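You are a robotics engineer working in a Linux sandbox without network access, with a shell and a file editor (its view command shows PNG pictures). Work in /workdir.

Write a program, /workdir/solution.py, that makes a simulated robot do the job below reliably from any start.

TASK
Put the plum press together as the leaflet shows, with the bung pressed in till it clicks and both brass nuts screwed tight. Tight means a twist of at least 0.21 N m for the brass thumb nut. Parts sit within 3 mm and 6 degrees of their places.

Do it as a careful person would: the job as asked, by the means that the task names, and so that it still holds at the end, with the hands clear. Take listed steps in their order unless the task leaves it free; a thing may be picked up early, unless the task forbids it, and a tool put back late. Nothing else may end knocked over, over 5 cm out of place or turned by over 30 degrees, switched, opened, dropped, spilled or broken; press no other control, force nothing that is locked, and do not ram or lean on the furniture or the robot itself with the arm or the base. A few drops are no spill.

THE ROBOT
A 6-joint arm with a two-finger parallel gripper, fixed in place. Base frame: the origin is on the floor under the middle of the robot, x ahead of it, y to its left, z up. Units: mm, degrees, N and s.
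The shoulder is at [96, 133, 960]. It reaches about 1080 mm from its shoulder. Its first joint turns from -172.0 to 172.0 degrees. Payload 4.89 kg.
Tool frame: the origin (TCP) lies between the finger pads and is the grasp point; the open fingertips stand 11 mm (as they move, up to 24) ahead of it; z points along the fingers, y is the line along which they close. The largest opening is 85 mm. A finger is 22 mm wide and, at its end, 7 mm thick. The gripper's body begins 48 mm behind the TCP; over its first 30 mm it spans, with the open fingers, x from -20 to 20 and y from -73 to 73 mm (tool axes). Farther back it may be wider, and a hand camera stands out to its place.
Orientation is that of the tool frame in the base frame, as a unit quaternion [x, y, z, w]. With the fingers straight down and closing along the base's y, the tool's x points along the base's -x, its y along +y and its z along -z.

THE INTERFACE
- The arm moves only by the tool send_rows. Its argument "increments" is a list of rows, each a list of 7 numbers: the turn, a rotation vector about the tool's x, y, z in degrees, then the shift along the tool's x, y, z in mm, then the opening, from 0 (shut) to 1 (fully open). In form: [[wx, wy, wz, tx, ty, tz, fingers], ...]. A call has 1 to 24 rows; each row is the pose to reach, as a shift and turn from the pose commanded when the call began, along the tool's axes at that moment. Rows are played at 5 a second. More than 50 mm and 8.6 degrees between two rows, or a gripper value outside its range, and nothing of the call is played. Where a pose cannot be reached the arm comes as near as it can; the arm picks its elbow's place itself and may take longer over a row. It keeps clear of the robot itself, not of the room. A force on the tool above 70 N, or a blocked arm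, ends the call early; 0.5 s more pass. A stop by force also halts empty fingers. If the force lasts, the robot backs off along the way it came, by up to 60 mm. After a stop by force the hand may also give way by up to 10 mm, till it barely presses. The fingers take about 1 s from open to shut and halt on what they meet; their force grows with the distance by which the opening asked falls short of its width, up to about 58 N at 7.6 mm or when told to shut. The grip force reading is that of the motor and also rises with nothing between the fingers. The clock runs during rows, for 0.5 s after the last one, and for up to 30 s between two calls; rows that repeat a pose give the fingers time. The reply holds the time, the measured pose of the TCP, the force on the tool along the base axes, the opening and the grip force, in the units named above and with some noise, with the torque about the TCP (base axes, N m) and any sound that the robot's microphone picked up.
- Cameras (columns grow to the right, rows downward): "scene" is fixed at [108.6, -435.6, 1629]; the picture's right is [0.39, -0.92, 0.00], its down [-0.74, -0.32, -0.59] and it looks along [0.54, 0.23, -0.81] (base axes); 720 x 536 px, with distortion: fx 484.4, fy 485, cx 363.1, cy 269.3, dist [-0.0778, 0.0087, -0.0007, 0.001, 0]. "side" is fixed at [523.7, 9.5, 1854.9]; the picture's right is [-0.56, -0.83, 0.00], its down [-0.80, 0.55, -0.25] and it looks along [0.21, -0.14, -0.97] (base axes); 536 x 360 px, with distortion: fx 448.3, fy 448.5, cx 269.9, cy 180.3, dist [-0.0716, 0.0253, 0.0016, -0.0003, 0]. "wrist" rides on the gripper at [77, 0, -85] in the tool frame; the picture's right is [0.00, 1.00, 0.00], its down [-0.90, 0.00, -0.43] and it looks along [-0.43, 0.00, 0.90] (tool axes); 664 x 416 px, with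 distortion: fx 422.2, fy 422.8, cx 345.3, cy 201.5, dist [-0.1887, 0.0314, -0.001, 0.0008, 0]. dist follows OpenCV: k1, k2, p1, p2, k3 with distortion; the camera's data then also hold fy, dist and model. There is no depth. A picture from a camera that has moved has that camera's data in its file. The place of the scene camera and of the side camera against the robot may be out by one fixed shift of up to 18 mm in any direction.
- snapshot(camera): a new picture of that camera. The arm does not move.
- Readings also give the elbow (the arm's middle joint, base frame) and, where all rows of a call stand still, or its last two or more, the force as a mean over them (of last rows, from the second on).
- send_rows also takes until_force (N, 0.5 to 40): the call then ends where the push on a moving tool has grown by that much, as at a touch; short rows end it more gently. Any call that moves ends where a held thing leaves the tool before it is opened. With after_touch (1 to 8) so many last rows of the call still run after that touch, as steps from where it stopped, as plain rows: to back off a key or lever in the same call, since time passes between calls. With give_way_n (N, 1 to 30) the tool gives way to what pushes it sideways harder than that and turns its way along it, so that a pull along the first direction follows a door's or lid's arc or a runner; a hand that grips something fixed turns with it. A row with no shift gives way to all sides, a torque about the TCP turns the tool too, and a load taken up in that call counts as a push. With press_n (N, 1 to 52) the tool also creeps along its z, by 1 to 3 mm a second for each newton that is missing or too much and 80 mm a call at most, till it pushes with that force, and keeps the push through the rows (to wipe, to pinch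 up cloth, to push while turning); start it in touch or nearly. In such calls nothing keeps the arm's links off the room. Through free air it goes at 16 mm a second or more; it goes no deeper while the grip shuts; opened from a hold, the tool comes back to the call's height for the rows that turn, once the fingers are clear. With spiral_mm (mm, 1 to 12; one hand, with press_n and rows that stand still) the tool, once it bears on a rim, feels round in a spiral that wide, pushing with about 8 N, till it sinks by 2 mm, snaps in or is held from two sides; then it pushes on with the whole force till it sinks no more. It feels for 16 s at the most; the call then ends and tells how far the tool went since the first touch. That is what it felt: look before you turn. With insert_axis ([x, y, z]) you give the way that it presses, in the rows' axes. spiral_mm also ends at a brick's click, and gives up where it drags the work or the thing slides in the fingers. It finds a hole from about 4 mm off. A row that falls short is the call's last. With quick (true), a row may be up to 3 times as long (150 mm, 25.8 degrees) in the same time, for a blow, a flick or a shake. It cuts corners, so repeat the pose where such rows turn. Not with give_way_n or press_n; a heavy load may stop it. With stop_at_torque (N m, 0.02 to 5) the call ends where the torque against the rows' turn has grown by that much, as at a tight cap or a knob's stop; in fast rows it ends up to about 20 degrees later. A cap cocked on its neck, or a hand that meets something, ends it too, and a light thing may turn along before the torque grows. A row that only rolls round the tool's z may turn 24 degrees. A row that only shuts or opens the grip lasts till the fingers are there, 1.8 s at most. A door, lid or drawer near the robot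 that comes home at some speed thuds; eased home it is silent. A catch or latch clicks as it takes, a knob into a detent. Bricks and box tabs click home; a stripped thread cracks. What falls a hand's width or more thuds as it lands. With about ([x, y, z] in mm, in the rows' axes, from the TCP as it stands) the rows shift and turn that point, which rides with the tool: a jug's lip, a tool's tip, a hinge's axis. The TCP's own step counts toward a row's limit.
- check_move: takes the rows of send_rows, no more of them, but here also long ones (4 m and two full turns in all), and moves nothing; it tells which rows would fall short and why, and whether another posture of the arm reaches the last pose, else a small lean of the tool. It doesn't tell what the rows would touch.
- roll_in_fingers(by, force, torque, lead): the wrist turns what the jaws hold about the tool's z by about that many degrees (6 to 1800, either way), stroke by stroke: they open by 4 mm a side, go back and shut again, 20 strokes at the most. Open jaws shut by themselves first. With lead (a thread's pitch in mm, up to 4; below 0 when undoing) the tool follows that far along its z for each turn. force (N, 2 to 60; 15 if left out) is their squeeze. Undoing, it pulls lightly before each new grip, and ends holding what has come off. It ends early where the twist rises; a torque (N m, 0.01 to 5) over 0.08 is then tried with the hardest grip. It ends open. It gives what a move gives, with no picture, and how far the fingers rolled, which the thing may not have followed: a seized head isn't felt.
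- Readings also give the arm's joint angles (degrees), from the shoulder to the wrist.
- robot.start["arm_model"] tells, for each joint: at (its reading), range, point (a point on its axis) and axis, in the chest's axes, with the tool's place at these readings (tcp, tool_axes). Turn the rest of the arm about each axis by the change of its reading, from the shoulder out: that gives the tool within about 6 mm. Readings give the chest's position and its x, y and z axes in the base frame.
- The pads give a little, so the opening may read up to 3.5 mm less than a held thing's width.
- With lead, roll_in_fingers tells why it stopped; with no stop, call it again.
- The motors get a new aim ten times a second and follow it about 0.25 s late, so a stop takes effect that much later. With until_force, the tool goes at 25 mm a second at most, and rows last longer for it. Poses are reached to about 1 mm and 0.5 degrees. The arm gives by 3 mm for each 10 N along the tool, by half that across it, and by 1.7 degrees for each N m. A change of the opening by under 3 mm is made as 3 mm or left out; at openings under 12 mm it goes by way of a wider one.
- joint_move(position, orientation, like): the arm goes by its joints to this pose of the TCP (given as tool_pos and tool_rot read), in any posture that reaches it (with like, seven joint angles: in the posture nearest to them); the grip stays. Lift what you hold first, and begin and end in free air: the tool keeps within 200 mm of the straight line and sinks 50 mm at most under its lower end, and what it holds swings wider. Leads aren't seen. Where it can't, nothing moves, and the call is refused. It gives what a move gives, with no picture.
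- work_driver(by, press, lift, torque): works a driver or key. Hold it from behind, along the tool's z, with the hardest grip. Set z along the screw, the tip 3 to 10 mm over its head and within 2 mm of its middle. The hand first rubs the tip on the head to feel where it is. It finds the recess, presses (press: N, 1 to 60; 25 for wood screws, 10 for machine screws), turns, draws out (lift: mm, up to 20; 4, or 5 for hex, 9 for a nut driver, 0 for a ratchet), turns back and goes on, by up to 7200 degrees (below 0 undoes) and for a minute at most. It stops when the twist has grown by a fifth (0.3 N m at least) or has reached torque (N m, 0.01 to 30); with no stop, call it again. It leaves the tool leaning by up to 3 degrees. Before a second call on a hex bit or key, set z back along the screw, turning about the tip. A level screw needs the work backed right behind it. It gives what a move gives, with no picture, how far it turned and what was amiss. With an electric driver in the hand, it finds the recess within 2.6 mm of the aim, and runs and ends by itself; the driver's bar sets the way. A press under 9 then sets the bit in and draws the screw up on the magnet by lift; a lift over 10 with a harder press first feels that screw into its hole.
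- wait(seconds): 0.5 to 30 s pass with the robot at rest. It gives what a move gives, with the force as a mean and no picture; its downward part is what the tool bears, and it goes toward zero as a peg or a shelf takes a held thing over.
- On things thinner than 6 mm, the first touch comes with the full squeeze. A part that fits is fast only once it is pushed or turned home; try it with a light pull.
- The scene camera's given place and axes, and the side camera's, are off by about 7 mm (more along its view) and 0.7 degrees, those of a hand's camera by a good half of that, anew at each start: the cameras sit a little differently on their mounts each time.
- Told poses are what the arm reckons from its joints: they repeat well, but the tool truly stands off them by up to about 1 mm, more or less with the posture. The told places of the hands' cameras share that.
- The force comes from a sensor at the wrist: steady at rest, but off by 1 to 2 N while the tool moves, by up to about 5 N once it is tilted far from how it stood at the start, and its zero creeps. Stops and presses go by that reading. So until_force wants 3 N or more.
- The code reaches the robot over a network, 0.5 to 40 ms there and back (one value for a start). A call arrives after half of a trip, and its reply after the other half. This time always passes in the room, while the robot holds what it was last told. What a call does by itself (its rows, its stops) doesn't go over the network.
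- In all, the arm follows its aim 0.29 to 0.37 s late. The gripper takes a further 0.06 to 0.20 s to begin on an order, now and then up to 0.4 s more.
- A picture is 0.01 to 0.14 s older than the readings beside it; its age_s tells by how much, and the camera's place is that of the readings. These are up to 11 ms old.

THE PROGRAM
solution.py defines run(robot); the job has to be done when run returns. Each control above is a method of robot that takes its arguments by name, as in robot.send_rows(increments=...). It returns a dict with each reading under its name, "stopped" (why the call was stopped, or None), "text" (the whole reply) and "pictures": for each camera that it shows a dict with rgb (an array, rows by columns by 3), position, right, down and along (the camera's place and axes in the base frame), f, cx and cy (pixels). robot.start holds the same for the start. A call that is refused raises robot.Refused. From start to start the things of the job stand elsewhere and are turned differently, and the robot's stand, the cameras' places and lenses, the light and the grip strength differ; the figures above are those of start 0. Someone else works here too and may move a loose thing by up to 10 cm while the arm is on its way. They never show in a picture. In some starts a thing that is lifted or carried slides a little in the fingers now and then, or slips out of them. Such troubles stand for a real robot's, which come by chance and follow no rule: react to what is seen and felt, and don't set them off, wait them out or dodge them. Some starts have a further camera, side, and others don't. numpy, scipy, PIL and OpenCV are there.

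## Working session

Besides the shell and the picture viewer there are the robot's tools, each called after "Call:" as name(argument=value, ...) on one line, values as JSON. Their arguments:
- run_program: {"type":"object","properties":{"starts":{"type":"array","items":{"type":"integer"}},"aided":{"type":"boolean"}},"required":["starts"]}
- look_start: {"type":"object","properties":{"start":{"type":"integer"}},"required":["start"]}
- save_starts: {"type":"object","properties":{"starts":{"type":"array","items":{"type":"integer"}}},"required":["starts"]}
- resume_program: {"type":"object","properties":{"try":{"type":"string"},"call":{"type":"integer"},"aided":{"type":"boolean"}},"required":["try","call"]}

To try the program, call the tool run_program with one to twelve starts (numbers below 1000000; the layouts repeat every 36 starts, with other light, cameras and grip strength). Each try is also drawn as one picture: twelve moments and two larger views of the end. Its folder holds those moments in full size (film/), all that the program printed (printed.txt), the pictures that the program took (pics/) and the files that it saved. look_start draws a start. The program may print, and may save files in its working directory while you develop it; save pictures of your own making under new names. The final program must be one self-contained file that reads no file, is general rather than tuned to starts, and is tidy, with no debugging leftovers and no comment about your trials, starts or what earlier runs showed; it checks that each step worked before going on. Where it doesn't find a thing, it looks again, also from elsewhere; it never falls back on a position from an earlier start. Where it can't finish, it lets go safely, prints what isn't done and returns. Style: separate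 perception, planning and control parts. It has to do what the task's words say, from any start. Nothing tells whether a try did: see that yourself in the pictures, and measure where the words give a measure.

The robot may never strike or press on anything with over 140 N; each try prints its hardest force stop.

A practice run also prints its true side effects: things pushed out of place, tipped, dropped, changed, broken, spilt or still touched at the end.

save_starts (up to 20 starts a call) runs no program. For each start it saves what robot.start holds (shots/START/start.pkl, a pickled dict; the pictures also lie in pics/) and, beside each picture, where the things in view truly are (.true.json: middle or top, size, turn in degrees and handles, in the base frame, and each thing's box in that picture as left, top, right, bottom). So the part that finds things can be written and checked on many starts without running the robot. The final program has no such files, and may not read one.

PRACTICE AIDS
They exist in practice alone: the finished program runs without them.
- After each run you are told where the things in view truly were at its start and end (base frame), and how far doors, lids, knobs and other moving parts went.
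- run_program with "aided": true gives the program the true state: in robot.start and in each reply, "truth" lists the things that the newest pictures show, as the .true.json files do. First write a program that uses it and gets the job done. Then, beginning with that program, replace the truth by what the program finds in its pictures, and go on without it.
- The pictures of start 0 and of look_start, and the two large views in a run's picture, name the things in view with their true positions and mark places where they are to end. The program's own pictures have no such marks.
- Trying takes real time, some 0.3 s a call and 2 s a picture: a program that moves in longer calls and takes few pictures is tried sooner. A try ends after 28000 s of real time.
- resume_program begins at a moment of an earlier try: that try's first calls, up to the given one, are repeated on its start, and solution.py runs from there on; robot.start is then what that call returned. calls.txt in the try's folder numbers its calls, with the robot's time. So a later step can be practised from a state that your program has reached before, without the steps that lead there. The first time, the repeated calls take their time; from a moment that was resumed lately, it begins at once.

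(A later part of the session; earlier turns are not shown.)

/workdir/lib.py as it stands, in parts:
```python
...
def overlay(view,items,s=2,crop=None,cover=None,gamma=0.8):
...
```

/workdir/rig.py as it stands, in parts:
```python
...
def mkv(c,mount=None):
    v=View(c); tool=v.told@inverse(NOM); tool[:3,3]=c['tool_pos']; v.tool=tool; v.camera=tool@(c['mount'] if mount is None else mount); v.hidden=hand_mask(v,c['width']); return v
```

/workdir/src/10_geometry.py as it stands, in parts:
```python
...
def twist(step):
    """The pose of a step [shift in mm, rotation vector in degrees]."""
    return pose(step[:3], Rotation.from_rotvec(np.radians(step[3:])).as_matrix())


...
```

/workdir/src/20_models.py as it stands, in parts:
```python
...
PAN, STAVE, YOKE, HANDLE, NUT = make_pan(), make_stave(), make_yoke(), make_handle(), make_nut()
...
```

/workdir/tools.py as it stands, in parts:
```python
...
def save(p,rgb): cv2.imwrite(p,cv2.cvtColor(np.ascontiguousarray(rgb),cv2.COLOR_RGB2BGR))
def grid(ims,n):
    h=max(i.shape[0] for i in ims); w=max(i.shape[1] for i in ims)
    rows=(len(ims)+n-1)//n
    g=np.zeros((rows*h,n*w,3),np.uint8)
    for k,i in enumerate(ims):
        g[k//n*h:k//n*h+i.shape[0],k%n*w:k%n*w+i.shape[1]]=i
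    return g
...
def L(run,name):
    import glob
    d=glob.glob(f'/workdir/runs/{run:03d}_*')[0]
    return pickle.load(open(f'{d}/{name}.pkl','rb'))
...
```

```bash
cd /workdir; cat src/20_models.py src/30_vision.py
```

```text
# ======================================================================
# The kit and the gripper: sizes and shapes, each in its own frame with z up as assembled
# ======================================================================

SLOT_COUNT, SLOT_RADIUS, SLOT_TOP, SLOT_FLOOR = 10, 47.0, 32.0, 20.0
SPOUT_HOLE = np.array([0.0, -98.0, 27.6])
POST_SPAN, POST_SHOULDER, POST_TOP = 90.0, 137.0, 166.0
STAVE_LENGTH = 85.0
BOARD_TOP = 16.0


def slot_pose(k):
    """Where the foot of stave k stands in the pan's frame."""
    return turn(UP, 360.0 * k / SLOT_COUNT) @ shift(0, SLOT_RADIUS, SLOT_FLOOR)


def make_pan():
    dish = lathe([(0, 2), (75.9, 2), (75.9, 30), (75.5, 30.9), (74.7, 31.2), (70.9, 31.2), (70.9, 8), (0, 8)], 60)
    ring = lathe([(57, 8), (57, SLOT_TOP), (38.4, SLOT_TOP), (38.4, 18.6), (0, 18.6)], 48)
    slots = join(opening(rectangle(22.4, 8.45), SLOT_TOP - SLOT_FLOOR).at(slot_pose(k)) for k in range(SLOT_COUNT))
    spout = (prism(np.array([[-12.8, -111.8], [12.8, -111.8], [20, -72], [-20, -72]]), 0, SPOUT_HOLE[2])
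             + opening(circle(5.65, 20), 0).at(pose(SPOUT_HOLE)))
    post = lathe([(6.9, 29), (6.9, POST_SHOULDER), (3.9, POST_SHOULDER), (3.9, POST_TOP - 1.2), (2.9, POST_TOP),
                  (0, POST_TOP)], 16).at(shift(POST_SPAN))
    side = post + box(33, 29.4, 1, 29.2).at(shift(88.5))
    return dish + ring + slots + spout + side + side.at(turn(UP, 180))


def make_stave():
    section = rectangle(22.05, 8.1, 1.3)
    return loft([(0 * section, 0), (section * [0.93, 0.8], 0), (section, 0.8), (section, STAVE_LENGTH - 0.8),
                 (section * [0.93, 0.8], STAVE_LENGTH), (0 * section, STAVE_LENGTH)])


def make_yoke():
    holes = join(opening(circle(4.4, 20), 13.5).at(shift(side * POST_SPAN)) for side in (-1, 1))
    screw = lathe([(11.4, 13.5), (11.4, 23), (5.7, 23), (5.7, 58), (7.9, 58), (7.9, 62), (0, 62)], 20)
    return box(209.7, 23.6, 0.3, 13.5, 6) + holes + screw + rod(5.7, -26, 0.3, 16) + box(7.5, 7.5, 62, 77.7)


def make_handle():
    socket, rim = polygon(8.6, 4, 24), circle(11.95, 24)
    hub = loft([(socket, -7.8), (rim, -7.8), (rim, 7.8), (socket, 7.8), (socket, -7.8)])
    arm = lathe([(3.85, 11), (3.85, 30.2), (5.7, 30.2), (7.6, 32), (7.6, 65.4), (5.7, 67.2), (0, 67.2)], 16)
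    return hub + arm.at(turn(EY, 90)) + arm.at(turn(EY, -90))


def make_nut():
    bore, head, collar = circle(4.13, 24), polygon(28, 12, 24), circle(10, 24)
    return loft([(bore, -8), (collar, -8), (collar, -3.5), (head, -3.5), (head, 8), (bore, 8), (bore, -8)])


PAN, STAVE, YOKE, HANDLE, NUT = make_pan(), make_stave(), make_yoke(), make_handle(), make_nut()
HOOP = lathe([(56.3, 0), (59, 0), (59, 17), (43.25, 17), (43.25, 14), (53, 14), (56.3, 0)], 60)
PISTON = lathe([(0, 0), (35.4, 0), (37.2, 1.8), (37.2, 12.3), (35.4, 14.1), (16.1, 14.1), (11, 24), (11, 80.5),
                (9.4, 82), (0, 82)], 36)
BUNG = lathe([(0, -10), (3.9, -10), (5.45, -6), (5.45, 0), (9.3, 0), (9.3, 3.2), (7.9, 3.2), (7.9, 18.5),
              (6.6, 19.8), (0, 19.8)], 24)

MAX_OPENING = 85.0


def finger_reach(width):
    """How far the fingertips stand ahead of the TCP: they swing on links as they close."""
    return np.sqrt(57.5 ** 2 - (width / 2 - 5.7) ** 2) - 32.7


def gripper_boxes(width):
    """The hand as boxes (low corner, high corner) in the tool frame."""
    tip, half = finger_reach(width), width / 2
    knuckle = 62 + 11 * width / MAX_OPENING
    finger = [((-11, half, tip - 38), (11, half + 7.2, tip)),
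              ((-8, half, tip - 24), (8, half + 13.5, tip - 8)),
              ((-11, half, tip - 40), (11, half + 17, tip - 24)),
              ((-20, min(half, 10), -78), (20, half + 18, tip - 38)),
              ((-14, half, -78), (14, half + 33, tip - 42)),
              ((-14, half, -78), (14, (half + 33 + knuckle) / 2, tip - 54)),
              ((-20, 0, -95), (20, knuckle, -48))]
    mirrored = [((low[0], -high[1], low[2]), (high[0], -low[1], high[2])) for low, high in finger]
    body = [((-38, -42, -150), (38, 42, -78)), ((-45, -45, -300), (45, 45, -150)),
            ((30, -24, -125), (100, 24, -72))]
    return np.array(finger + mirrored + body, float)


def gripper_shape(width):
    """The fingers, which hide part of the wrist camera's picture."""
    boxes = gripper_boxes(width)[[0, 1, 2, 3, 4, 5, 7, 8, 9, 10, 11, 12]]
    return join(box(*(high - low)[:2], low[2], high[2]).at(shift(*(low + high)[:2] / 2)) for low, high in boxes)
# ======================================================================
# Perception: pictures, and fitting a shape's edges to them
# ======================================================================


class View:
    """One picture with its lens and the pose of its camera (x right, y down, z along)."""

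    def __init__(self, picture, camera=None):
        self.rgb = np.ascontiguousarray(picture["rgb"])
        self.told = pose(picture["position"], Rotation.from_matrix(
            np.column_stack([picture["right"], picture["down"], picture["along"]])).as_matrix())
        self.camera = self.told if camera is None else camera
        self.focal = np.array([picture["f"], picture.get("fy", picture["f"])])
        self.centre = np.array([picture["cx"], picture["cy"]])
        self.dist = np.array(picture.get("dist", np.zeros(5)), float)
        self.size = np.array(self.rgb.shape[1::-1])
        self.tool = None
        self.hidden = np.zeros(self.rgb.shape[:2], np.uint8)

    @property
    def eye(self):
        return self.camera[:3, 3]

    def project(self, points):
        local = (np.asarray(points, float) - self.eye) @ self.camera[:3, :3]
        x, y = np.moveaxis(np.clip(local[..., :2] / np.maximum(local[..., 2:], 1.0), -1.3, 1.3), -1, 0)
        k1, k2, p1, p2, k3 = self.dist
        r2 = x * x + y * y
        radial = 1 + r2 * (k1 + r2 * (k2 + r2 * k3))
        return self.centre + self.focal * np.stack([x * radial + 2 * p1 * x * y + p2 * (r2 + 2 * x * x),
                                                    y * radial + p1 * (r2 + 2 * y * y) + 2 * p2 * x * y], -1)

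    def rays(self, pixels):
        matrix = np.array([[self.focal[0], 0, self.centre[0]], [0, self.focal[1], self.centre[1]], [0, 0, 1]])
        flat = cv2.undistortPoints(np.asarray(pixels, float).reshape(-1, 1, 2), matrix, self.dist)[:, 0]
        return unit(np.column_stack([flat, np.ones(len(flat))])) @ self.camera[:3, :3].T

    def on_level(self, pixels, z):
        rays = self.rays(pixels)
        return self.eye + rays * ((z - self.eye[2]) / np.minimum(rays[:, 2], -1e-3))[:, None]

    def shows(self, pixels, margin=3):
        """Which pixels lie in the picture and clear of the robot's own fingers."""
        inside = np.all((pixels > margin) & (pixels < self.size - 1 - margin), axis=-1)
        column, row = np.moveaxis(np.clip(pixels, 0, self.size - 1).astype(int), -1, 0)
        return inside & (self.hidden[row, column] == 0)

    @cached_property
    def gradients(self):
        """Column and row gradients of brightness and of two colour contrasts, even in light and shade."""
        tone = np.log(self.rgb.astype(np.float32) + 40.0)
        light = cv2.GaussianBlur(tone.mean(axis=2), (0, 0), 0.7)
        colour = cv2.GaussianBlur(np.dstack([tone[..., 0] - tone[..., 1], tone[..., 1] - tone[..., 2]]), (0, 0), 1.0)
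        planes = np.dstack([light, 1.2 * colour])
        return [cv2.Scharr(planes, cv2.CV_32F, dx, dy) / 32 for dx, dy in ((1, 0), (0, 1))]

    @cached_property
    def grain(self):
        """The size of a gradient that is mere noise."""
        return float(np.percentile(np.linalg.norm(self.gradients[0][::3, ::3], axis=2), 40)) + 0.001


def sample(image, pixels):
    pixels = np.asarray(pixels, np.float32)
    return cv2.remap(image, pixels[..., 0], pixels[..., 1], cv2.INTER_LINEAR, borderMode=cv2.BORDER_REPLICATE)


def blocked(points, eye, triangles):
    """Which points have one of the triangles between them and the eye."""
    if not len(triangles) or not len(points):
        return np.zeros(len(points), bool)
    a, b, c = np.moveaxis(triangles - eye, 1, 0)
    volume = np.sum(a * np.cross(b, c), axis=1)
    front = volume < -1e-6
    a, b, c, volume = a[front], b[front], c[front], volume[front, None]
    rays = (points - eye).astype(np.float32)
    u, v, w = (rays @ (np.cross(p, q) / volume).T.astype(np.float32) for p, q in ((b, c), (c, a), (a, b)))
    return np.any((u >= 0) & (v >= 0) & (w >= 0) & (u + v + w > 1.004), axis=1)


def visible_edges(shape, T, view, cover=None, spacing=3.0):
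    """Points (in the shape's frame) on the edges that the view should show, with their directions."""
    eye = apply(inverse(T), view.eye)
    a, b, n1, n2 = np.moveaxis(shape.edges, 1, 0)
    toward = unit(eye - (a + b) / 2)
    f1, f2 = np.sum(n1 * toward, axis=1), np.sum(n2 * toward, axis=1)
    crease = (np.sum(n1 * n2, axis=1) < 0.5) & (np.maximum(f1, f2) > 0.05)
    index = np.flatnonzero(crease | (f1 * f2 < 0))
    lengths = np.linalg.norm(view.project(apply(T, a[index])) - view.project(apply(T, b[index])), axis=1)
    ends = np.concatenate([[0], np.cumsum(lengths)])
    marks = np.arange(spacing / 2, ends[-1], spacing)
    which = np.searchsorted(ends, marks) - 1
    share, index = (marks - ends[which]) / lengths[which], index[which]
    points = a[index] + share[:, None] * (b - a)[index]
    keep = view.shows(view.project(apply(T, points)))
    points, index, share = points[keep], index[keep], share[keep]
    lifted = points + 0.3 * unit(n1 + n2)[index]
    keep = ~blocked(lifted, eye, shape.triangles)
    if cover is not None:
        keep &= ~blocked(apply(T, lifted), view.eye, cover.triangles)
    return points[keep], unit(b - a)[index[keep]], index[keep], share[keep]


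def edge_frames(view, points, directions):
    """Pixels of edge points (base frame), and the edges' normals in the picture."""
    pixels = view.project(points)
    along = unit(view.project(points + 0.1 * directions) - pixels)
    return pixels, np.stack([-along[..., 1], along[..., 0]], -1)


def edge_profiles(view, pixels, normals, offsets):
    """How strongly an edge of the right direction shows at these offsets along the normals."""
    along = np.stack([normals[:, 1], -normals[:, 0]], -1)
    spots = pixels[:, None] + offsets[None, :, None] * normals[:, None]
    gx, gy = (sum(sample(g, spots + k * along[:, None]) for k in (-1.2, 0, 1.2)) / 3 for g in view.gradients)
    nx, ny = normals[:, 0, None, None], normals[:, 1, None, None]
    return np.linalg.norm(gx * nx + gy * ny, axis=2), np.linalg.norm(gx * ny - gy * nx, axis=2)


def find_edges(view, pixels, normals, reach):
    """For each point, the offset (pixels) to the likeliest edge within reach, and a weight from 0 to 1."""
    step = 0.5 if reach < 6 else 1.0
    offsets = np.arange(-np.ceil(reach + 1), np.ceil(reach + 1) + 0.01, step)
    across, along = edge_profiles(view, pixels, normals, offsets)
    inner = across[:, 1:-1]
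    clear = np.maximum(inner - 1.5 * along[:, 1:-1] - view.grain, 0)
    weight = clear / (clear + 4 * view.grain + 0.01) * ((inner >= across[:, :-2]) & (inner > across[:, 2:]))
    best = np.argmax(weight * np.exp(-1.0 * (offsets[1:-1] / reach) ** 2), axis=1)
    rows = np.arange(len(best))
    low, top, high = (across[rows, best + k] for k in range(3))
    fine = 0.5 * (low - high) / np.minimum(low - 2 * top + high, -1e-9)
    return offsets[best + 1] + step * np.clip(fine, -0.5, 0.5), weight[rows, best]


@dataclass
class Match:
    """Model edge points, how their pixels move with them, and how far off the picture's edges lie."""
    points: np.ndarray
    slopes: np.ndarray
    offsets: np.ndarray
    weights: np.ndarray

    def levers(self, T):
        """How the pixels move with a twist of the points in the frame T."""
        slopes = self.slopes @ T[:3, :3]
        return np.hstack([slopes, np.radians(np.cross(apply(inverse(T), self.points), slopes))])


def match_edges(points, directions, T, view, reach):
    points, directions = apply(T, points), directions @ T[:3, :3].T
    if not len(points):
        return Match(points, points, np.zeros(0), np.zeros(0))
    pixels, normals = edge_frames(view, points, directions)
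    slopes = np.column_stack([np.sum((view.project(points + 0.1 * axis) - pixels) * normals, axis=1) / 0.1
                              for axis in np.eye(3)])
    return Match(points, slopes, *find_edges(view, pixels, normals, reach))


def robust_step(levers, offsets, weights, reach, slack, so_far):
    """The step that brings most points onto their edges. slack is each unknown's spread; 0 holds it."""
    stiffness = 1.0 / np.maximum(slack, 1e-5) ** 2
    step = np.zeros(len(stiffness))
    for scale in (0.7, 0.5, 0.35, 0.3, 0.3):
        w = weights / (1 + ((offsets - levers @ step) / (scale * reach)) ** 2) ** 2
        step = np.linalg.solve(levers.T @ (levers * w[:, None]) + np.diag(stiffness),
                               levers.T @ (w * offsets) - stiffness * so_far)
    return step


@dataclass
class Fit:
    pose: np.ndarray
    score: float
    count: int


def fit(shape, guess, views, slack, cover=None, reaches=(8, 5, 3, 2, 1.5), spacing=3.0):
    """Move the shape from the guess till its edges lie on those of the pictures.

    slack is how far it may be off along (mm) and about (degrees) its own axes. The score is the share
    of its visible edges that the pictures confirm.
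    """
    T, so_far, slack = guess, np.zeros(6), np.asarray(slack, float)
    edges, edges_at, score, count = None, None, 0.0, 0
    for reach in reaches:
        if edges is None or max(gap(T, edges_at)) > 1.5:
            edges, edges_at = [visible_edges(shape, T, view, cover, spacing)[:2] for view in views], T
        matches = [match_edges(*seen, T, view, reach) for seen, view in zip(edges, views)]
        levers = np.concatenate([m.levers(T) for m in matches])
        offsets, weights = (np.concatenate([getattr(m, name) for m in matches]) for name in ("offsets", "weights"))
        count = len(offsets)
        if count < 8:
            return Fit(T, 0.0, count)
        step = robust_step(levers, offsets, weights, reach, slack, so_far)
        T, so_far = T @ twist(step), so_far + step
        score = float(np.mean(weights * np.exp(-(offsets - levers @ step) ** 2)))
    return Fit(T, score, count)


def calibrate(shape, guess, views, mount, reaches):
    """Find the pose of a level thing and the wrist camera's mount together, from views all round."""
    T = guess
    slack = np.concatenate([[30, 30, 30, 0, 0, 10], [8, 8, 8, 1, 1, 1], np.full(3 * len(views), 0.05)])
    so_far = np.zeros(len(slack))
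    for reach in reaches:
        levers, offsets, weights = [], [], []
        for k, view in enumerate(views):
            own = slice(12 + 3 * k, 15 + 3 * k)
            view.camera = moved(view.tool, so_far[own]) @ mount
            match = match_edges(*visible_edges(shape, T, view)[:2], T, view, reach)
            block = np.zeros((len(match.points), len(slack)))
            block[:, :6], block[:, 6:12], block[:, own] = match.levers(T), -match.levers(view.camera), -match.slopes
            levers.append(block)
            offsets.append(match.offsets)
            weights.append(match.weights)
        levers, offsets, weights = map(np.concatenate, (levers, offsets, weights))
        step = robust_step(levers, offsets, weights, reach, slack, so_far)
        T, mount, so_far = T @ twist(step[:6]), mount @ twist(step[6:12]), so_far + step
    for view in views:
        view.camera = view.tool @ mount
    score = float(np.mean(weights * np.exp(-(offsets - levers @ step) ** 2)))
    return Fit(T, score, len(offsets)), mount
```

```bash
cd /workdir; cat rig.py base.py lib.py tools.py exp5.py
```

```text
import pickle, time
np.set_printoptions(precision=2,suppress=True,linewidth=170)
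NOM=frame([77,0,-85],[-0.431,0,0.9023],[0,1,0])
def pointing(p,yaw): return frame(p,-UP,heading(yaw))
def cam_pose(target,yaw,pitch,dist,mount=NOM):
    along=heading(yaw)*np.cos(np.radians(pitch))-UP*np.sin(np.radians(pitch))
    return frame(np.asarray(target,float)-dist*along,along,heading(yaw+90))@inverse(mount)
def hand_mask(view,width):
    m=np.zeros_like(view.hidden); sh=gripper_shape(width).at(view.tool)
    for t in sh.triangles:
        e=np.concatenate([t[i]+np.linspace(0,1,5)[:,None]*(t[(i+1)%3]-t[i]) for i in range(3)])
        cv2.fillConvexPoly(m,cv2.convexHull(np.round(view.project(e)).astype(np.int32)),1)
    return cv2.dilate(m,np.ones((5,5),np.uint8))
class Rig:
    def __init__(s,robot,mount):
        s.r=robot; s.last=robot.start; s.aim=s.T.copy(); s.w=min(85,s.last['gripper_width']); s.mount=mount; s.n=0; s.f0=np.zeros(3)
    @property
    def T(s): return pose(s.last['tool_pos'],Rotation.from_quat(s.last['tool_rot']).as_matrix())
    @property
    def F(s): return np.array(s.last['force'])
    def say(s,tag):
        l=s.last; extra=[x for x in l['text'].split('\n') if not x.startswith(('t:','tool_','force','torque','gripper_','joint','elbow','chest'))]
        print(tag,'t',l['t'],'p',l['tool_pos'],'aimd',s.aim[:3,3]-s.T[:3,3],'F',l['force'],'Q',l['torque'],'w',l['gripper_width'],l['gripper_force'],extra)
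    def rows(s,poses,w=None,**kw):
        s.w=s.w if w is None else w
        rows=[]
        for P in poses:
            d=untwist(inverse(s.aim)@P); rows.append([*map(float,d[3:]),*map(float,d[:3]),s.w/85.])
        s.last=s.r.send_rows(increments=rows,**kw); s.aim=poses[-1]
        if s.last['stopped'] or 'press_n' in kw or 'give_way_n' in kw: s.aim=s.T
        return s.last
    def go(s,P,w=None,step=45,astep=8,sync=True,**kw):
        d,a=gap(s.aim,P); n=max(1,int(np.ceil(max(d/step,a/astep)))); A=s.aim
        poses=[between(A,P,k/n) for k in range(1,n+1)]
        for i in range(0,n,24):
            s.rows(poses[i:i+24],w,**kw)
            if s.last['stopped']: 
                if 'until_force' not in kw: s.say('STOPPED')
                return s.last
        if sync and not kw:
            d,a=gap(s.aim,s.T)
            if d>1.5 or a>1: print('resync',d,a); s.aim=s.T
        return s.last
    def fly(s,P,z=990,w=None):
        s.go(raised(s.aim,max(0,z-s.aim[2,3]))); s.go(raised(P,max(0,z-P[2,3])),w); s.go(P)
    def grip(s,w): s.rows([s.aim]*1,w); s.rows([s.aim]*2); 
    def wait(s,t=0.5): s.last=s.r.wait(seconds=t); return s.last
    def snap(s,name=None,cam='wrist'):
        r=s.r.snapshot(camera=cam); c=dict(r['pictures'][cam]); s.truth=r.get('truth')
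        c.update(tool_pos=s.last['tool_pos'],tool_rot=s.last['tool_rot'],truth=r.get('truth'),width=s.last['gripper_width'],mount=s.mount)
        if name: pickle.dump(c,open(f'{name}.pkl','wb'))
        return mkv(c) if cam=='wrist' else View(c)
def mkv(c,mount=None):
    v=View(c); tool=v.told@inverse(NOM); tool[:3,3]=c['tool_pos']; v.tool=tool; v.camera=tool@(c['mount'] if mount is None else mount); v.hidden=hand_mask(v,c['width']); return v
import numpy as np, cv2, pickle
from scipy.spatial.transform import Rotation as Rot
np.set_printoptions(precision=2,suppress=True,linewidth=160)
def unit(v):
    v=np.asarray(v,float); return v/np.linalg.norm(v)
def down(yaw):
    """tool straight down, its x (the camera's side) pointing to yaw"""
    a=np.radians(yaw); x=np.array([np.cos(a),np.sin(a),0]); z=np.array([0,0,-1.])
    return np.column_stack([x,np.cross(z,x),z])
def rot(axis,deg): return Rot.from_rotvec(unit(axis)*np.radians(deg)).as_matrix()
CAM=np.array([77,0,-85.]); CAMA=unit([-0.43,0,0.90])
def cam_pose(target,yaw,pitch,dist):
    """camera looks at target, heading yaw, pitch below the horizontal"""
    R=down(yaw+180)
    cur=np.degrees(np.arcsin(-(R@CAMA)[2]))
    h=np.array([np.cos(np.radians(yaw)),np.sin(np.radians(yaw)),0])
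    ax=np.cross([0,0,1],h)
    R=rot(ax,pitch-cur)@R
    c=np.asarray(target,float)-dist*(R@CAMA)
    return c-R@CAM,R
def ik(p,R):
    z=R[:,2]; W=p-242*z-np.array([60,0,960.])
    r=np.hypot(W[0],W[1]); q1=np.arctan2(W[1],W[0])-np.arcsin(134/r)
    f=np.array([np.cos(q1),np.sin(q1),0]); l=np.array([-f[1],f[0],0])
    a=unit(np.cross(l,z)); P=W+100*a
    d=np.hypot(P@f,P[2])
    q6=np.degrees(np.arctan2(np.cross(a,R[:,0])@z,a@R[:,0]))
    return d,np.degrees(q1),q6
class Arm:
    def __init__(s,robot):
        s.r=robot; s.last=robot.start; s.sync(); s.g=min(1,s.last['gripper_width']/85.); s.n=0
    def sync(s):
        s.p=np.array(s.last['tool_pos'],float); s.R=Rot.from_quat(s.last['tool_rot']).as_matrix()
    def rows(s,poses,**kw):
        rows=[]
        for p,R,g in poses:
            rows.append([float(v) for v in list(np.degrees(Rot.from_matrix(s.R.T@R).as_rotvec()))+list(s.R.T@(p-s.p))+[g]])
        s.last=s.r.send_rows(increments=rows,**kw)
        s.g=poses[-1][2]
        if s.last['stopped']: print('STOP',s.last['stopped'])
        s.sync()
        return s.last
    def move(s,p=None,R=None,g=None,step=45,astep=8,**kw):
        p=s.p if p is None else np.asarray(p,float); R=s.R if R is None else R; g=s.g if g is None else g
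        rv=Rot.from_matrix(R@s.R.T).as_rotvec()
        n=max(1,int(np.ceil(max(np.linalg.norm(p-s.p)/step,np.degrees(np.linalg.norm(rv))/astep))))
        p0,R0=s.p,s.R
        poses=[(p0+(p-p0)*k/n,Rot.from_rotvec(rv*k/n).as_matrix()@R0,g) for k in range(1,n+1)]
        for i in range(0,n,24):
            s.rows(poses[i:i+24],**kw)
            if s.last['stopped']: break
        return s.last
    def wait(s,t=0.5):
        s.last=s.r.wait(seconds=t); s.sync(); return s.last
    def grip(s,w):
        return s.rows([(s.p,s.R,w/85.)]*2)
    def snap(s,name,cam='wrist'):
        r=s.r.snapshot(camera=cam); c=r['pictures'][cam]
        c=dict(c); c['tool_pos']=s.last['tool_pos']; c['tool_rot']=s.last['tool_rot']; c['truth']=r.get('truth'); c['width']=s.last['gripper_width']; c['joints']=s.last['joint angles']
        pickle.dump(c,open(f'{name}.pkl','wb'))
        return c
    def view(a,name,t,yaw,pitch,d,safe=980):
        p,R=cam_pose(t,yaw,pitch,d)
        if ik(p,R)[0]>810: print(name,'too far',ik(p,R)); return
        if np.linalg.norm((p-a.p)[:2])>120 and min(p[2],a.p[2])<safe-20:
            a.move(np.array([a.p[0],a.p[1],max(safe,a.p[2])])); a.move(np.array([p[0],p[1],max(safe,p[2])]),R)
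        r=a.move(p,R); e1=a.p-p; a.wait(); e2=a.p-p; c=a.snap(name)
        print(name,np.round(p),e1,e2,np.degrees(Rot.from_matrix(a.R@R.T).as_rotvec()),np.array(ik(p,R)),np.array(r['joint angles'])[[0,6]], a.R.T@(c['position']-a.p))
import glob as _g
for _f in sorted(_g.glob('/workdir/src/[0-8]*.py')): exec(compile(open(_f).read(),_f,'exec'))
from tools import L, save, grid, load, truth
np.set_printoptions(precision=2,suppress=True,linewidth=170)
def overlay(view,items,s=2,crop=None,cover=None,gamma=0.8):
    im=(255*(view.rgb/255.)**gamma).astype(np.uint8); allp=[]
    for sh,T in items:
        p=visible_edges(sh,T,view,cover,spacing=2.5)[0]
        allp.append(view.project(apply(T,p)))
    allp=np.concatenate(allp) if allp else np.zeros((0,2))
    o=np.zeros(2)
    if crop:
        c=(allp.min(0)+allp.max(0))/2 if len(allp) else view.size/2
        o=np.clip(c-np.array(crop)/2,0,view.size-crop).astype(int)
        im=im[o[1]:o[1]+crop[1],o[0]:o[0]+crop[0]]
    im=cv2.resize(im,None,fx=s,fy=s,interpolation=cv2.INTER_CUBIC)
    for u in (allp-o+0.5)*s-0.5:
        x,y=int(round(u[0])),int(round(u[1]))
        if 0<=x<im.shape[1] and 0<=y<im.shape[0]: im[y:y+(2 if s>=2 else 1),x:x+(2 if s>=2 else 1)]=(0,255,255)
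    return im
import pickle, json, numpy as np, cv2
def load(s):
    return pickle.load(open(f'/workdir/shots/{s}/start.pkl','rb'))
def truth(s):
    out=[]
    import glob
    for f in sorted(glob.glob(f'/workdir/shots/{s}/pics/*.true.json')):
        for t in json.load(open(f))['things']:
            if not any(o['name']==t['name'] and o['centre']==t['centre'] for o in out): out.append(t)
    return out
def save(p,rgb): cv2.imwrite(p,cv2.cvtColor(np.ascontiguousarray(rgb),cv2.COLOR_RGB2BGR))
def grid(ims,n):
    h=max(i.shape[0] for i in ims); w=max(i.shape[1] for i in ims)
    rows=(len(ims)+n-1)//n
    g=np.zeros((rows*h,n*w,3),np.uint8)
    for k,i in enumerate(ims):
        g[k//n*h:k//n*h+i.shape[0],k%n*w:k%n*w+i.shape[1]]=i
    return g
def proj(cam,P):
    P=np.atleast_2d(np.asarray(P,float))-np.asarray(cam['position'])
    x=P@np.asarray(cam['right']); y=P@np.asarray(cam['down']); z=P@np.asarray(cam['along'])
    x=x/z;y=y/z; k1,k2,p1,p2,k3=cam['dist']; r2=x*x+y*y
    f=1+k1*r2+k2*r2*r2+k3*r2**3
    xd=x*f+2*p1*x*y+p2*(r2+2*x*x); yd=y*f+p1*(r2+2*y*y)+2*p2*x*y
    return np.stack([cam['f']*xd+cam['cx'],cam['fy']*yd+cam['cy']],1)
def ortho(cam,c,yaw,w,h,z,s=1.0):
    a=np.radians(yaw); u=np.array([np.cos(a),np.sin(a),0]); v=np.array([np.sin(a),-np.cos(a),0])
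    X,Y=np.meshgrid((np.arange(int(w*s))/s-w/2),(np.arange(int(h*s))/s-h/2))
    P=np.array([c[0],c[1],z])+X[...,None]*u+Y[...,None]*v
    uv=proj(cam,P.reshape(-1,3)).reshape(X.shape+(2,)).astype(np.float32)
    return cv2.remap(cam['rgb'],uv[...,0],uv[...,1],cv2.INTER_CUBIC)
def L(run,name):
    import glob
    d=glob.glob(f'/workdir/runs/{run:03d}_*')[0]
    return pickle.load(open(f'{d}/{name}.pkl','rb'))
def show(run,names,n=3,out='a',s=1):
    ims=[]
    for k in names:
        im=L(run,k)['rgb'].copy()
        if s!=1: im=cv2.resize(im,None,fx=s,fy=s,interpolation=cv2.INTER_CUBIC)
        cv2.putText(im,k,(5,20),0,0.6,(255,0,255),1); ims.append(im)
    save(f'/workdir/tmp/{out}.png',grid(ims,n))
def run(robot):
    g=Rig(robot,NOM@twist([-1.61,1.06,10.73,-0.19,-0.08,0.22]))
    pan=upright([707.52,-194.42,740],-129.77)
    S0=upright([811.48,32.59,744],-130.18)
    board=box(600,600,0,756).at(shift(850,0,0))
    tests=[((0,0),0,(0,0)),((55,0),5,(0.6,0)),((0,50),1,(0,0.6)),((55,50),4,(1.2,0)),((0,100),2,(0,1.2)),((55,100),7,(1.5,1.5))]
    for n,((dx,dy),k,err) in enumerate(tests):
        S=S0@shift(dx,dy,0)
        G=pointing(S[:3,3]+UP*(85-20+24.5),yaw_of(S)+180)
        G=pointing(S[:3,3]+UP*(85-20+24.5),yaw_of(S))
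        g.fly(raised(G,40),w=30); g.wait(); v=g.snap(f's{n}a')
        f=fit(STAVE,S,[v],(3,3,0,1,1,2),board); print('stave',untwist(inverse(S)@f.pose),f.score,f.count); S=f.pose
        G=pointing(apply(S,[0,0,75])+UP*14.5,yaw_of(S))
        g.go(G); g.grip(0); g.say('grip'); H=inverse(g.T)@S
        g.go(raised(G,25),step=10); g.say('lift')
        slot=pan@slot_pose(k)
        cands=[slot,slot@turn(UP,180)]
        slot=min(cands,key=lambda s:abs(wrap(yaw_of(s@inverse(H))-160)))
        g.fly(raised(slot@inverse(H),16)); g.wait(); v=g.snap(f's{n}b')
        f=fit(STAVE,v.tool@H,[v],(1,1,1,1,1,1)); print('inhand',untwist(inverse(v.tool@H)@f.pose),f.score,f.count, untwist(H))
        p=fit(PAN,pan,[v],(2,2,0,0,0,1),STAVE.at(f.pose)); print('pan',untwist(inverse(pan)@p.pose),p.score,p.count)
        H2=inverse(v.tool)@f.pose
        goal=p.pose@inverse(pan)@slot@shift(*err)@inverse(H2)
        g.go(raised(goal,15)); g.say('above')
        g.go(raised(goal,-4),step=2,until_force=6); g.say('push'); print('   foot',untwist(inverse(slot)@g.T@H2))
        if (g.T@H2)[2,3]>766:
            g.rows([g.aim]*3,press_n=10,spiral_mm=3); g.say('spiral'); print('   foot',untwist(inverse(slot)@g.T@H2))
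        g.grip(20); g.say('open'); g.go(raised(g.aim,45)); v=g.snap(f's{n}c')
        f=fit(STAVE,slot,[v],(1,1,3,1,1,1),PAN.at(pan)); print('placed',untwist(inverse(slot)@f.pose),f.score)
```

```bash
cd /workdir; cut -c1-400 runs/008_start0/printed.txt | head -60; ls runs/008_start0 runs/008_start0/film; head -40 runs/008_start0/calls.txt | cut -c1-200
```

```text
stave [ 0.06  0.05 -0.   -0.14 -0.13  0.07] 0.691876731161473 87
grip t 9.1 p [811.7, 32.5, 833.3] aimd [0.02 0.03 0.2 ] F [-0.2, 0.2, 0.1] Q [-0.05, -0.03, -0.01] w 7.9 57.9 ['mean force: [-0.14, -0.04, 0.32]']
lift t 10.3 p [811.6, 32.6, 859.1] aimd [ 0.12 -0.07 -0.6 ] F [-0.3, -0.1, -0.4] Q [0.01, -0.04, 0.0] w 7.9 57.6 []
inhand [ 1.27 -0.57 -0.28  0.13 -0.3  -0.15] 0.39952707192366016 80 [   0.44   -0.07   89.3  -179.98    0.31    0.52]
pan [-0.03  0.14 -0.    0.   -0.    0.02] 0.5640730395204738 1582
above t 16.9 p [744.9, -224.6, 864.6] aimd [-0.09  0.14 -0.02] F [-0.1, 0.2, 0.3] Q [-0.03, -0.04, 0.0] w 7.9 57.9 []
push t 18.5 p [744.8, -224.4, 861.2] aimd [0. 0. 0.] F [-0.1, -0.1, 0.9] Q [-0.01, -0.05, 0.02] w 7.9 57.3 ["stopped in row 6: the force on the tool changed by as much as was asked; the commanded pose now lies on the row's line, as far along as the tool got"]
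   foot [-0.44 -0.02 11.62 -0.07  0.23 -0.03]
spiral t 35.8 p [744.4, -223.5, 860.2] aimd [0. 0. 0.] F [-2.0, -3.7, 7.7] Q [-0.32, 0.05, -0.02] w 7.9 57.8 ['mean force: [-1.21, -0.9, 7.92]', 'the tool went since the first touch: [-0.2, 1.0, -0.9]']
   foot [ 0.37  0.07 10.62  0.56 -0.57 -0.65]
open t 38.4 p [744.5, -223.2, 860.3] aimd [-0.1 -0.3 -0.1] F [-0.2, -0.2, 0.2] Q [0.01, -0.04, 0.0] w 19.7 0.0 ['mean force: [-0.02, -0.01, 0.1]']
resync 4.6583258795407625 0.8949265115214494
placed [ 0.02  0.09 -0.   -0.8   0.01  0.01] 0.1354381401861266
stave [-0.02  0.07  0.   -0.24 -0.05  0.27] 0.6939520260240173 88
grip t 48.2 p [775.3, -9.3, 833.4] aimd [ 1.05 -0.31  0.1 ] F [0.4, -0.4, 0.4] Q [-0.05, -0.09, -0.03] w 7.9 57.6 ['mean force: [0.3, -0.56, 0.38]']
lift t 49.5 p [775.1, -9.4, 858.7] aimd [ 1.25 -0.21 -0.2 ] F [0.2, -0.1, -0.4] Q [0.01, 0.03, -0.01] w 7.9 57.6 []
inhand [-0.19 -0.41  0.11  0.39  0.75 -0.03] 0.6853066603345449 85 [ -0.13  -0.77  89.4  179.81  -0.06  -0.32]
pan [-0.17 -0.13 -0.   -0.   -0.    0.01] 0.48909813554037035 1664
above t 55.9 p [670.7, -164.1, 865.1] aimd [ 0.63 -0.06 -0.81] F [-0.3, 0.0, 0.2] Q [0.01, -0.05, -0.01] w 7.9 57.5 []
push t 58.5 p [671.8, -164.5, 847.8] aimd [-0.47  0.34 -2.51] F [-0.9, 0.1, 5.5] Q [0.08, 0.05, 0.01] w 7.9 57.8 []
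   foot [ 0.44 -0.25 -1.49 -0.45 -0.03  0.35]
open t 61.1 p [671.8, -164.5, 847.9] aimd [-0.47  0.34 -2.61] F [-0.2, -0.1, 0.4] Q [0.02, 0.0, 0.0] w 19.7 0.1 ['mean force: [0.09, 0.0, 0.46]']
placed [ 0.5  -0.38 -0.21 -0.23  0.57 -0.01] 0.7070097037995822
stave [-0.23  0.16 -0.   -0.08  0.1  -0.03] 0.6605555088710191 87
grip t 71.5 p [849.1, 0.6, 833.3] aimd [ 0.84 -0.36  0.2 ] F [0.4, -0.2, 0.3] Q [-0.01, -0.04, 0.0] w 7.9 57.7 ['mean force: [0.37, -0.13, 0.43]']
lift t 72.8 p [848.9, 0.7, 858.5] aimd [ 1.04 -0.46 -0.  ] F [-0.1, 0.1, -0.5] Q [-0.01, -0.02, -0.01] w 7.9 57.2 []
inhand [-0.07 -0.76  0.31  0.08  0.49 -0.08] 0.684084556381653 76 [  -0.49   -1.02   89.3  -179.93   -0.41   -0.25]
pan [ 0.04  0.   -0.    0.    0.    0.05] 0.4844412771027279 1804
above t 81.7 p [753.9, -197.4, 864.0] aimd [-0.12 -0.51 -0.01] F [-0.1, 0.2, 0.1] Q [-0.02, -0.05, 0.0] w 7.9 57.0 []
push t 84.4 p [754.1, -197.8, 847.3] aimd [-0.32 -0.11 -2.31] F [0.2, 0.2, 4.6] Q [-0.03, 0.0, 0.02] w 7.9 57.5 []
   foot [ 0.03  0.21 -1.69 -0.07  0.07  0.43]
open t 87.2 p [754.1, -197.8, 847.3] aimd [-0.32 -0.11 -2.31] F [-0.1, 0.1, 0.4] Q [-0.01, -0.03, 0.01] w 19.7 0.1 ['mean force: [0.01, 0.11, 0.28]']
placed [ 0.51  0.22 -0.71  0.05  0.52  0.22] 0.5030310267922743
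stave [-0.35 -0.1  -0.    0.02 -0.03 -0.29] 0.6780195023870432 87
grip t 99.8 p [813.3, -41.1, 833.5] aimd [ 1.05 -0.21 -0.  ] F [0.3, -0.5, 0.6] Q [-0.01, -0.07, -0.02] w 7.9 57.5 ['mean force: [0.26, -0.44, 0.43]']
lift t 101.1 p [813.2, -40.9, 858.8] aimd [ 1.15 -0.41 -0.3 ] F [-0.3, -0.2, -0.5] Q [0.03, -0.07, -0.01] w 7.9 57.9 []
inhand [ 0.03 -0.96  0.12 -0.05  0.08 -0.15] 0.3525284052288951 84 [  -0.32   -1.29   89.5  -179.77   -0.66    0.2 ]
pan [-0.13  0.11 -0.   -0.   -0.    0.02] 0.4124880612965649 1741
above t 107.6 p [694.0, -149.1, 864.6] aimd [ 0.58 -0.09 -0.22] F [0.2, -0.2, -0.1] Q [0.04, -0.01, -0.02] w 7.9 57.8 []
push t 109.2 p [694.1, -148.9, 861.5] aimd [0. 0. 0.] F [-0.1, -0.5, 1.0] Q [0.05, -0.02, -0.01] w 7.9 57.3 ["stopped in row 5: the force on the tool changed by as much as was asked; the commanded pose now lies on the row's line, as far along as the tool got"]
   foot [ 2.   -0.52 12.12 -0.08 -0.36  0.02]
spiral t 114.8 p [695.4, -148.2, 847.5] aimd [0. 0. 0.] F [0.2, 0.0, 0.5] Q [0.03, 0.02, 0.01] w 7.9 57.2 ['mean force: [-0.59, -0.34, 7.11]', 'the tool went since the first touch: [1.1, 0.8, -14.0]', 'stopped in row 3: it sank and bears again, or is held from two sides; the commanded pose is now the measured one']
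   foot [ 0.01  0.45 -1.87  0.77 -0.   -0.1 ]
open t 117.2 p [695.4, -148.3, 847.5] aimd [0.  0.1 0. ] F [0.4, 0.0, 0.4] Q [0.0, 0.05, 0.01] w 19.7 0.0 ['mean force: [0.31, -0.02, 0.33]']
placed [ 0.42 -0.15 -0.14 -1.05  0.55 -0.03] 0.5309103804311959
stave [-0.09 -0.51 -0.   -0.14  0.01 -0.05] 0.670174335152215 88
grip t 127.3 p [887.8, -31.6, 833.3] aimd [-0.12 -0.07  0.2 ] F [-0.1, 0.0, 0.2] Q [0.01, -0.03, -0.02] w 7.9 57.9 ['mean force: [0.02, -0.05, 0.4]']
lift t 128.6 p [887.8, -31.9, 858.8] aimd [-0.12  0.23 -0.3 ] F [0.3, 0.1, -0.5] Q [0.0, 0.05, -0.03] w 7.9 57.8 []
inhand [-0.17  0.61  0.2   0.34  0.51  0.12] 0.6471915282861179 76 [  0.12   0.63  89.3  179.6   -0.11   0.01]
pan [-0.14  0.07 -0.   -0.    0.    0.08] 0.42039808711433 2055
above t 136.9 p [747.1, -170.9, 864.1] aimd [-0.28  0.42 -0.01] F [0.1, -0.2, 0.3] Q [0.02, -0.01, -0.01] w 7.9 57.4 []
push t 139.6 p [747.7, -170.2, 847.2] aimd [-0.88 -0.28 -2.11] F [-0.1, 0.6, 4.6] Q [0.1, 0.01, 0.01] w 7.9 57.2 []
   foot [-0.27  0.26 -1.9   0.07  0.06  0.16]
open t 142.4 p [747.8, -170.1, 847.2] aimd [-0.98 -0.38 -2.11] F [0.2, -0.3, 0.6] Q [0.06, 0.0, 0.0] w 19.7 0.1 ['mean force: [0.16, -0.26, 0.37]']
placed [ 0.48  0.3   0.36 -0.06  0.52 -0.04] 0.6421314412851258
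stave [-0.06 -0.42 -0.    0.02 -0.1  -0.26] 0.6888456495762768 87
grip t 154.2 p [852.5, -73.6, 833.1] aimd [-0.32  0.07  0.4 ] F [-0.3, -0.2, 0.5] Q [0.03, -0.05, 0.01] w 7.9 57.8 ['mean force: [-0.18, -0.06, 0.61]']
lift t 155.5 p [852.5, -73.8, 858.5] aimd [-0.32  0.27 -0.  ] F [0.2, -0.3, -0.4] Q [0.04, 0.01, -0.04] w 7.9 57.0 []
inhand [-0.27  0.05  0.22 -0.3   0.64  0.04] 0.5789817446238958 76 [   0.68    0.26   89.1  -179.97   -0.22    0.55]
pan [-0.18 -0.25  0.   -0.   -0.   -0.02] 0.3244894156611645 1722
runs/008_start0:
calls.txt
film
film.png
pics
printed.txt
s0a.pkl
s0b.pkl
s0c.pkl
s1a.pkl
s1b.pkl
s1c.pkl
s2a.pkl
s2b.pkl
s2c.pkl
s3a.pkl
s3b.pkl
s3c.pkl
s4a.pkl
s4b.pkl
s4c.pkl
s5a.pkl
s5b.pkl
s5c.pkl
solution.py

runs/008_start0/film:
00_0s.png
01_10s.png
02_42s.png
03_54s.png
04_65s.png
05_78s.png
06_95s.png
07_107s.png
08_121s.png
09_136s.png
10_160s.png
11_170s.png
1 0.9 s send_rows
2 3.0 s send_rows
3 4.3 s send_rows
4 5.3 s wait
5 5.3 s snapshot
6 6.3 s send_rows
7 8.0 s send_rows
8 9.1 s send_rows
9 10.3 s send_rows
10 11.6 s send_rows
11 13.5 s send_rows
12 14.8 s send_rows
13 15.8 s wait
14 15.9 s snapshot
15 16.9 s send_rows
16 18.5 s send_rows
17 35.8 s send_rows
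18 37.3 s send_rows
19 38.4 s send_rows
20 39.3 s send_rows
21 39.3 s snapshot
22 40.5 s send_rows
23 42.2 s send_rows
24 43.5 s send_rows
25 44.5 s wait
26 44.5 s snapshot
27 45.5 s send_rows
28 47.1 s send_rows
29 48.2 s send_rows
30 49.5 s send_rows
31 50.8 s send_rows
32 52.5 s send_rows
33 53.8 s send_rows
34 54.8 s wait
35 54.8 s snapshot
36 55.9 s send_rows
37 58.5 s send_rows
38 60.0 s send_rows
39 61.1 s send_rows
40 62.2 s send_rows
```

View /workdir/start0/pics/000_scene.png

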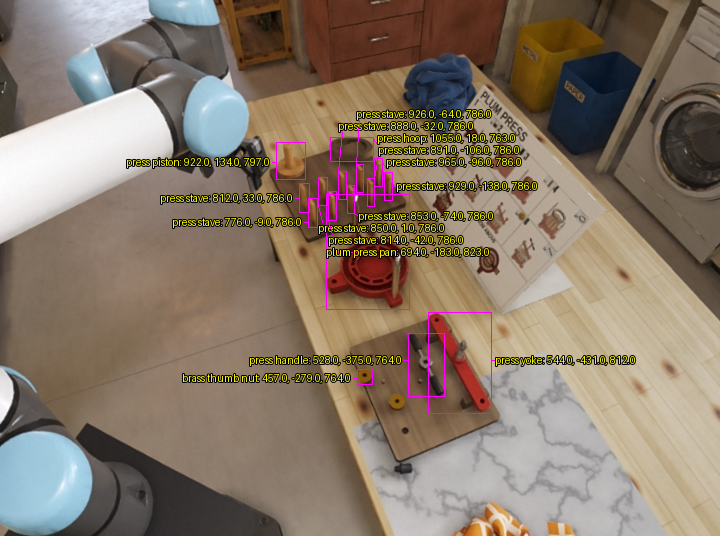

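```bash
cd /workdir; cat > tmp/a.py <<'E'
import sys; sys.path.insert(0,'/workdir')
from lib import *
exec(open('rig.py').read())
ims=[]
for n,Hs in [(0,[0.44,-0.07,89.3,-179.98,0.31,0.52]),(1,[-0.13,-0.77,89.4,179.81,-0.06,-0.32]),(3,[-0.32,-1.29,89.5,-179.77,-0.66,0.2])]:
    v=mkv(L(8,f's{n}b')); H=twist(np.array(Hs))
    ims.append(cv2.resize(v.rgb[70:330,260:440],None,fx=2,fy=2,interpolation=cv2.INTER_CUBIC))
    ims.append(overlay(v,[(STAVE,v.tool@H)],s=2)[140:660,520:880])
save('tmp/a.png',grid(ims,4))
E
python tmp/a.py
```

```text
(no output)
```

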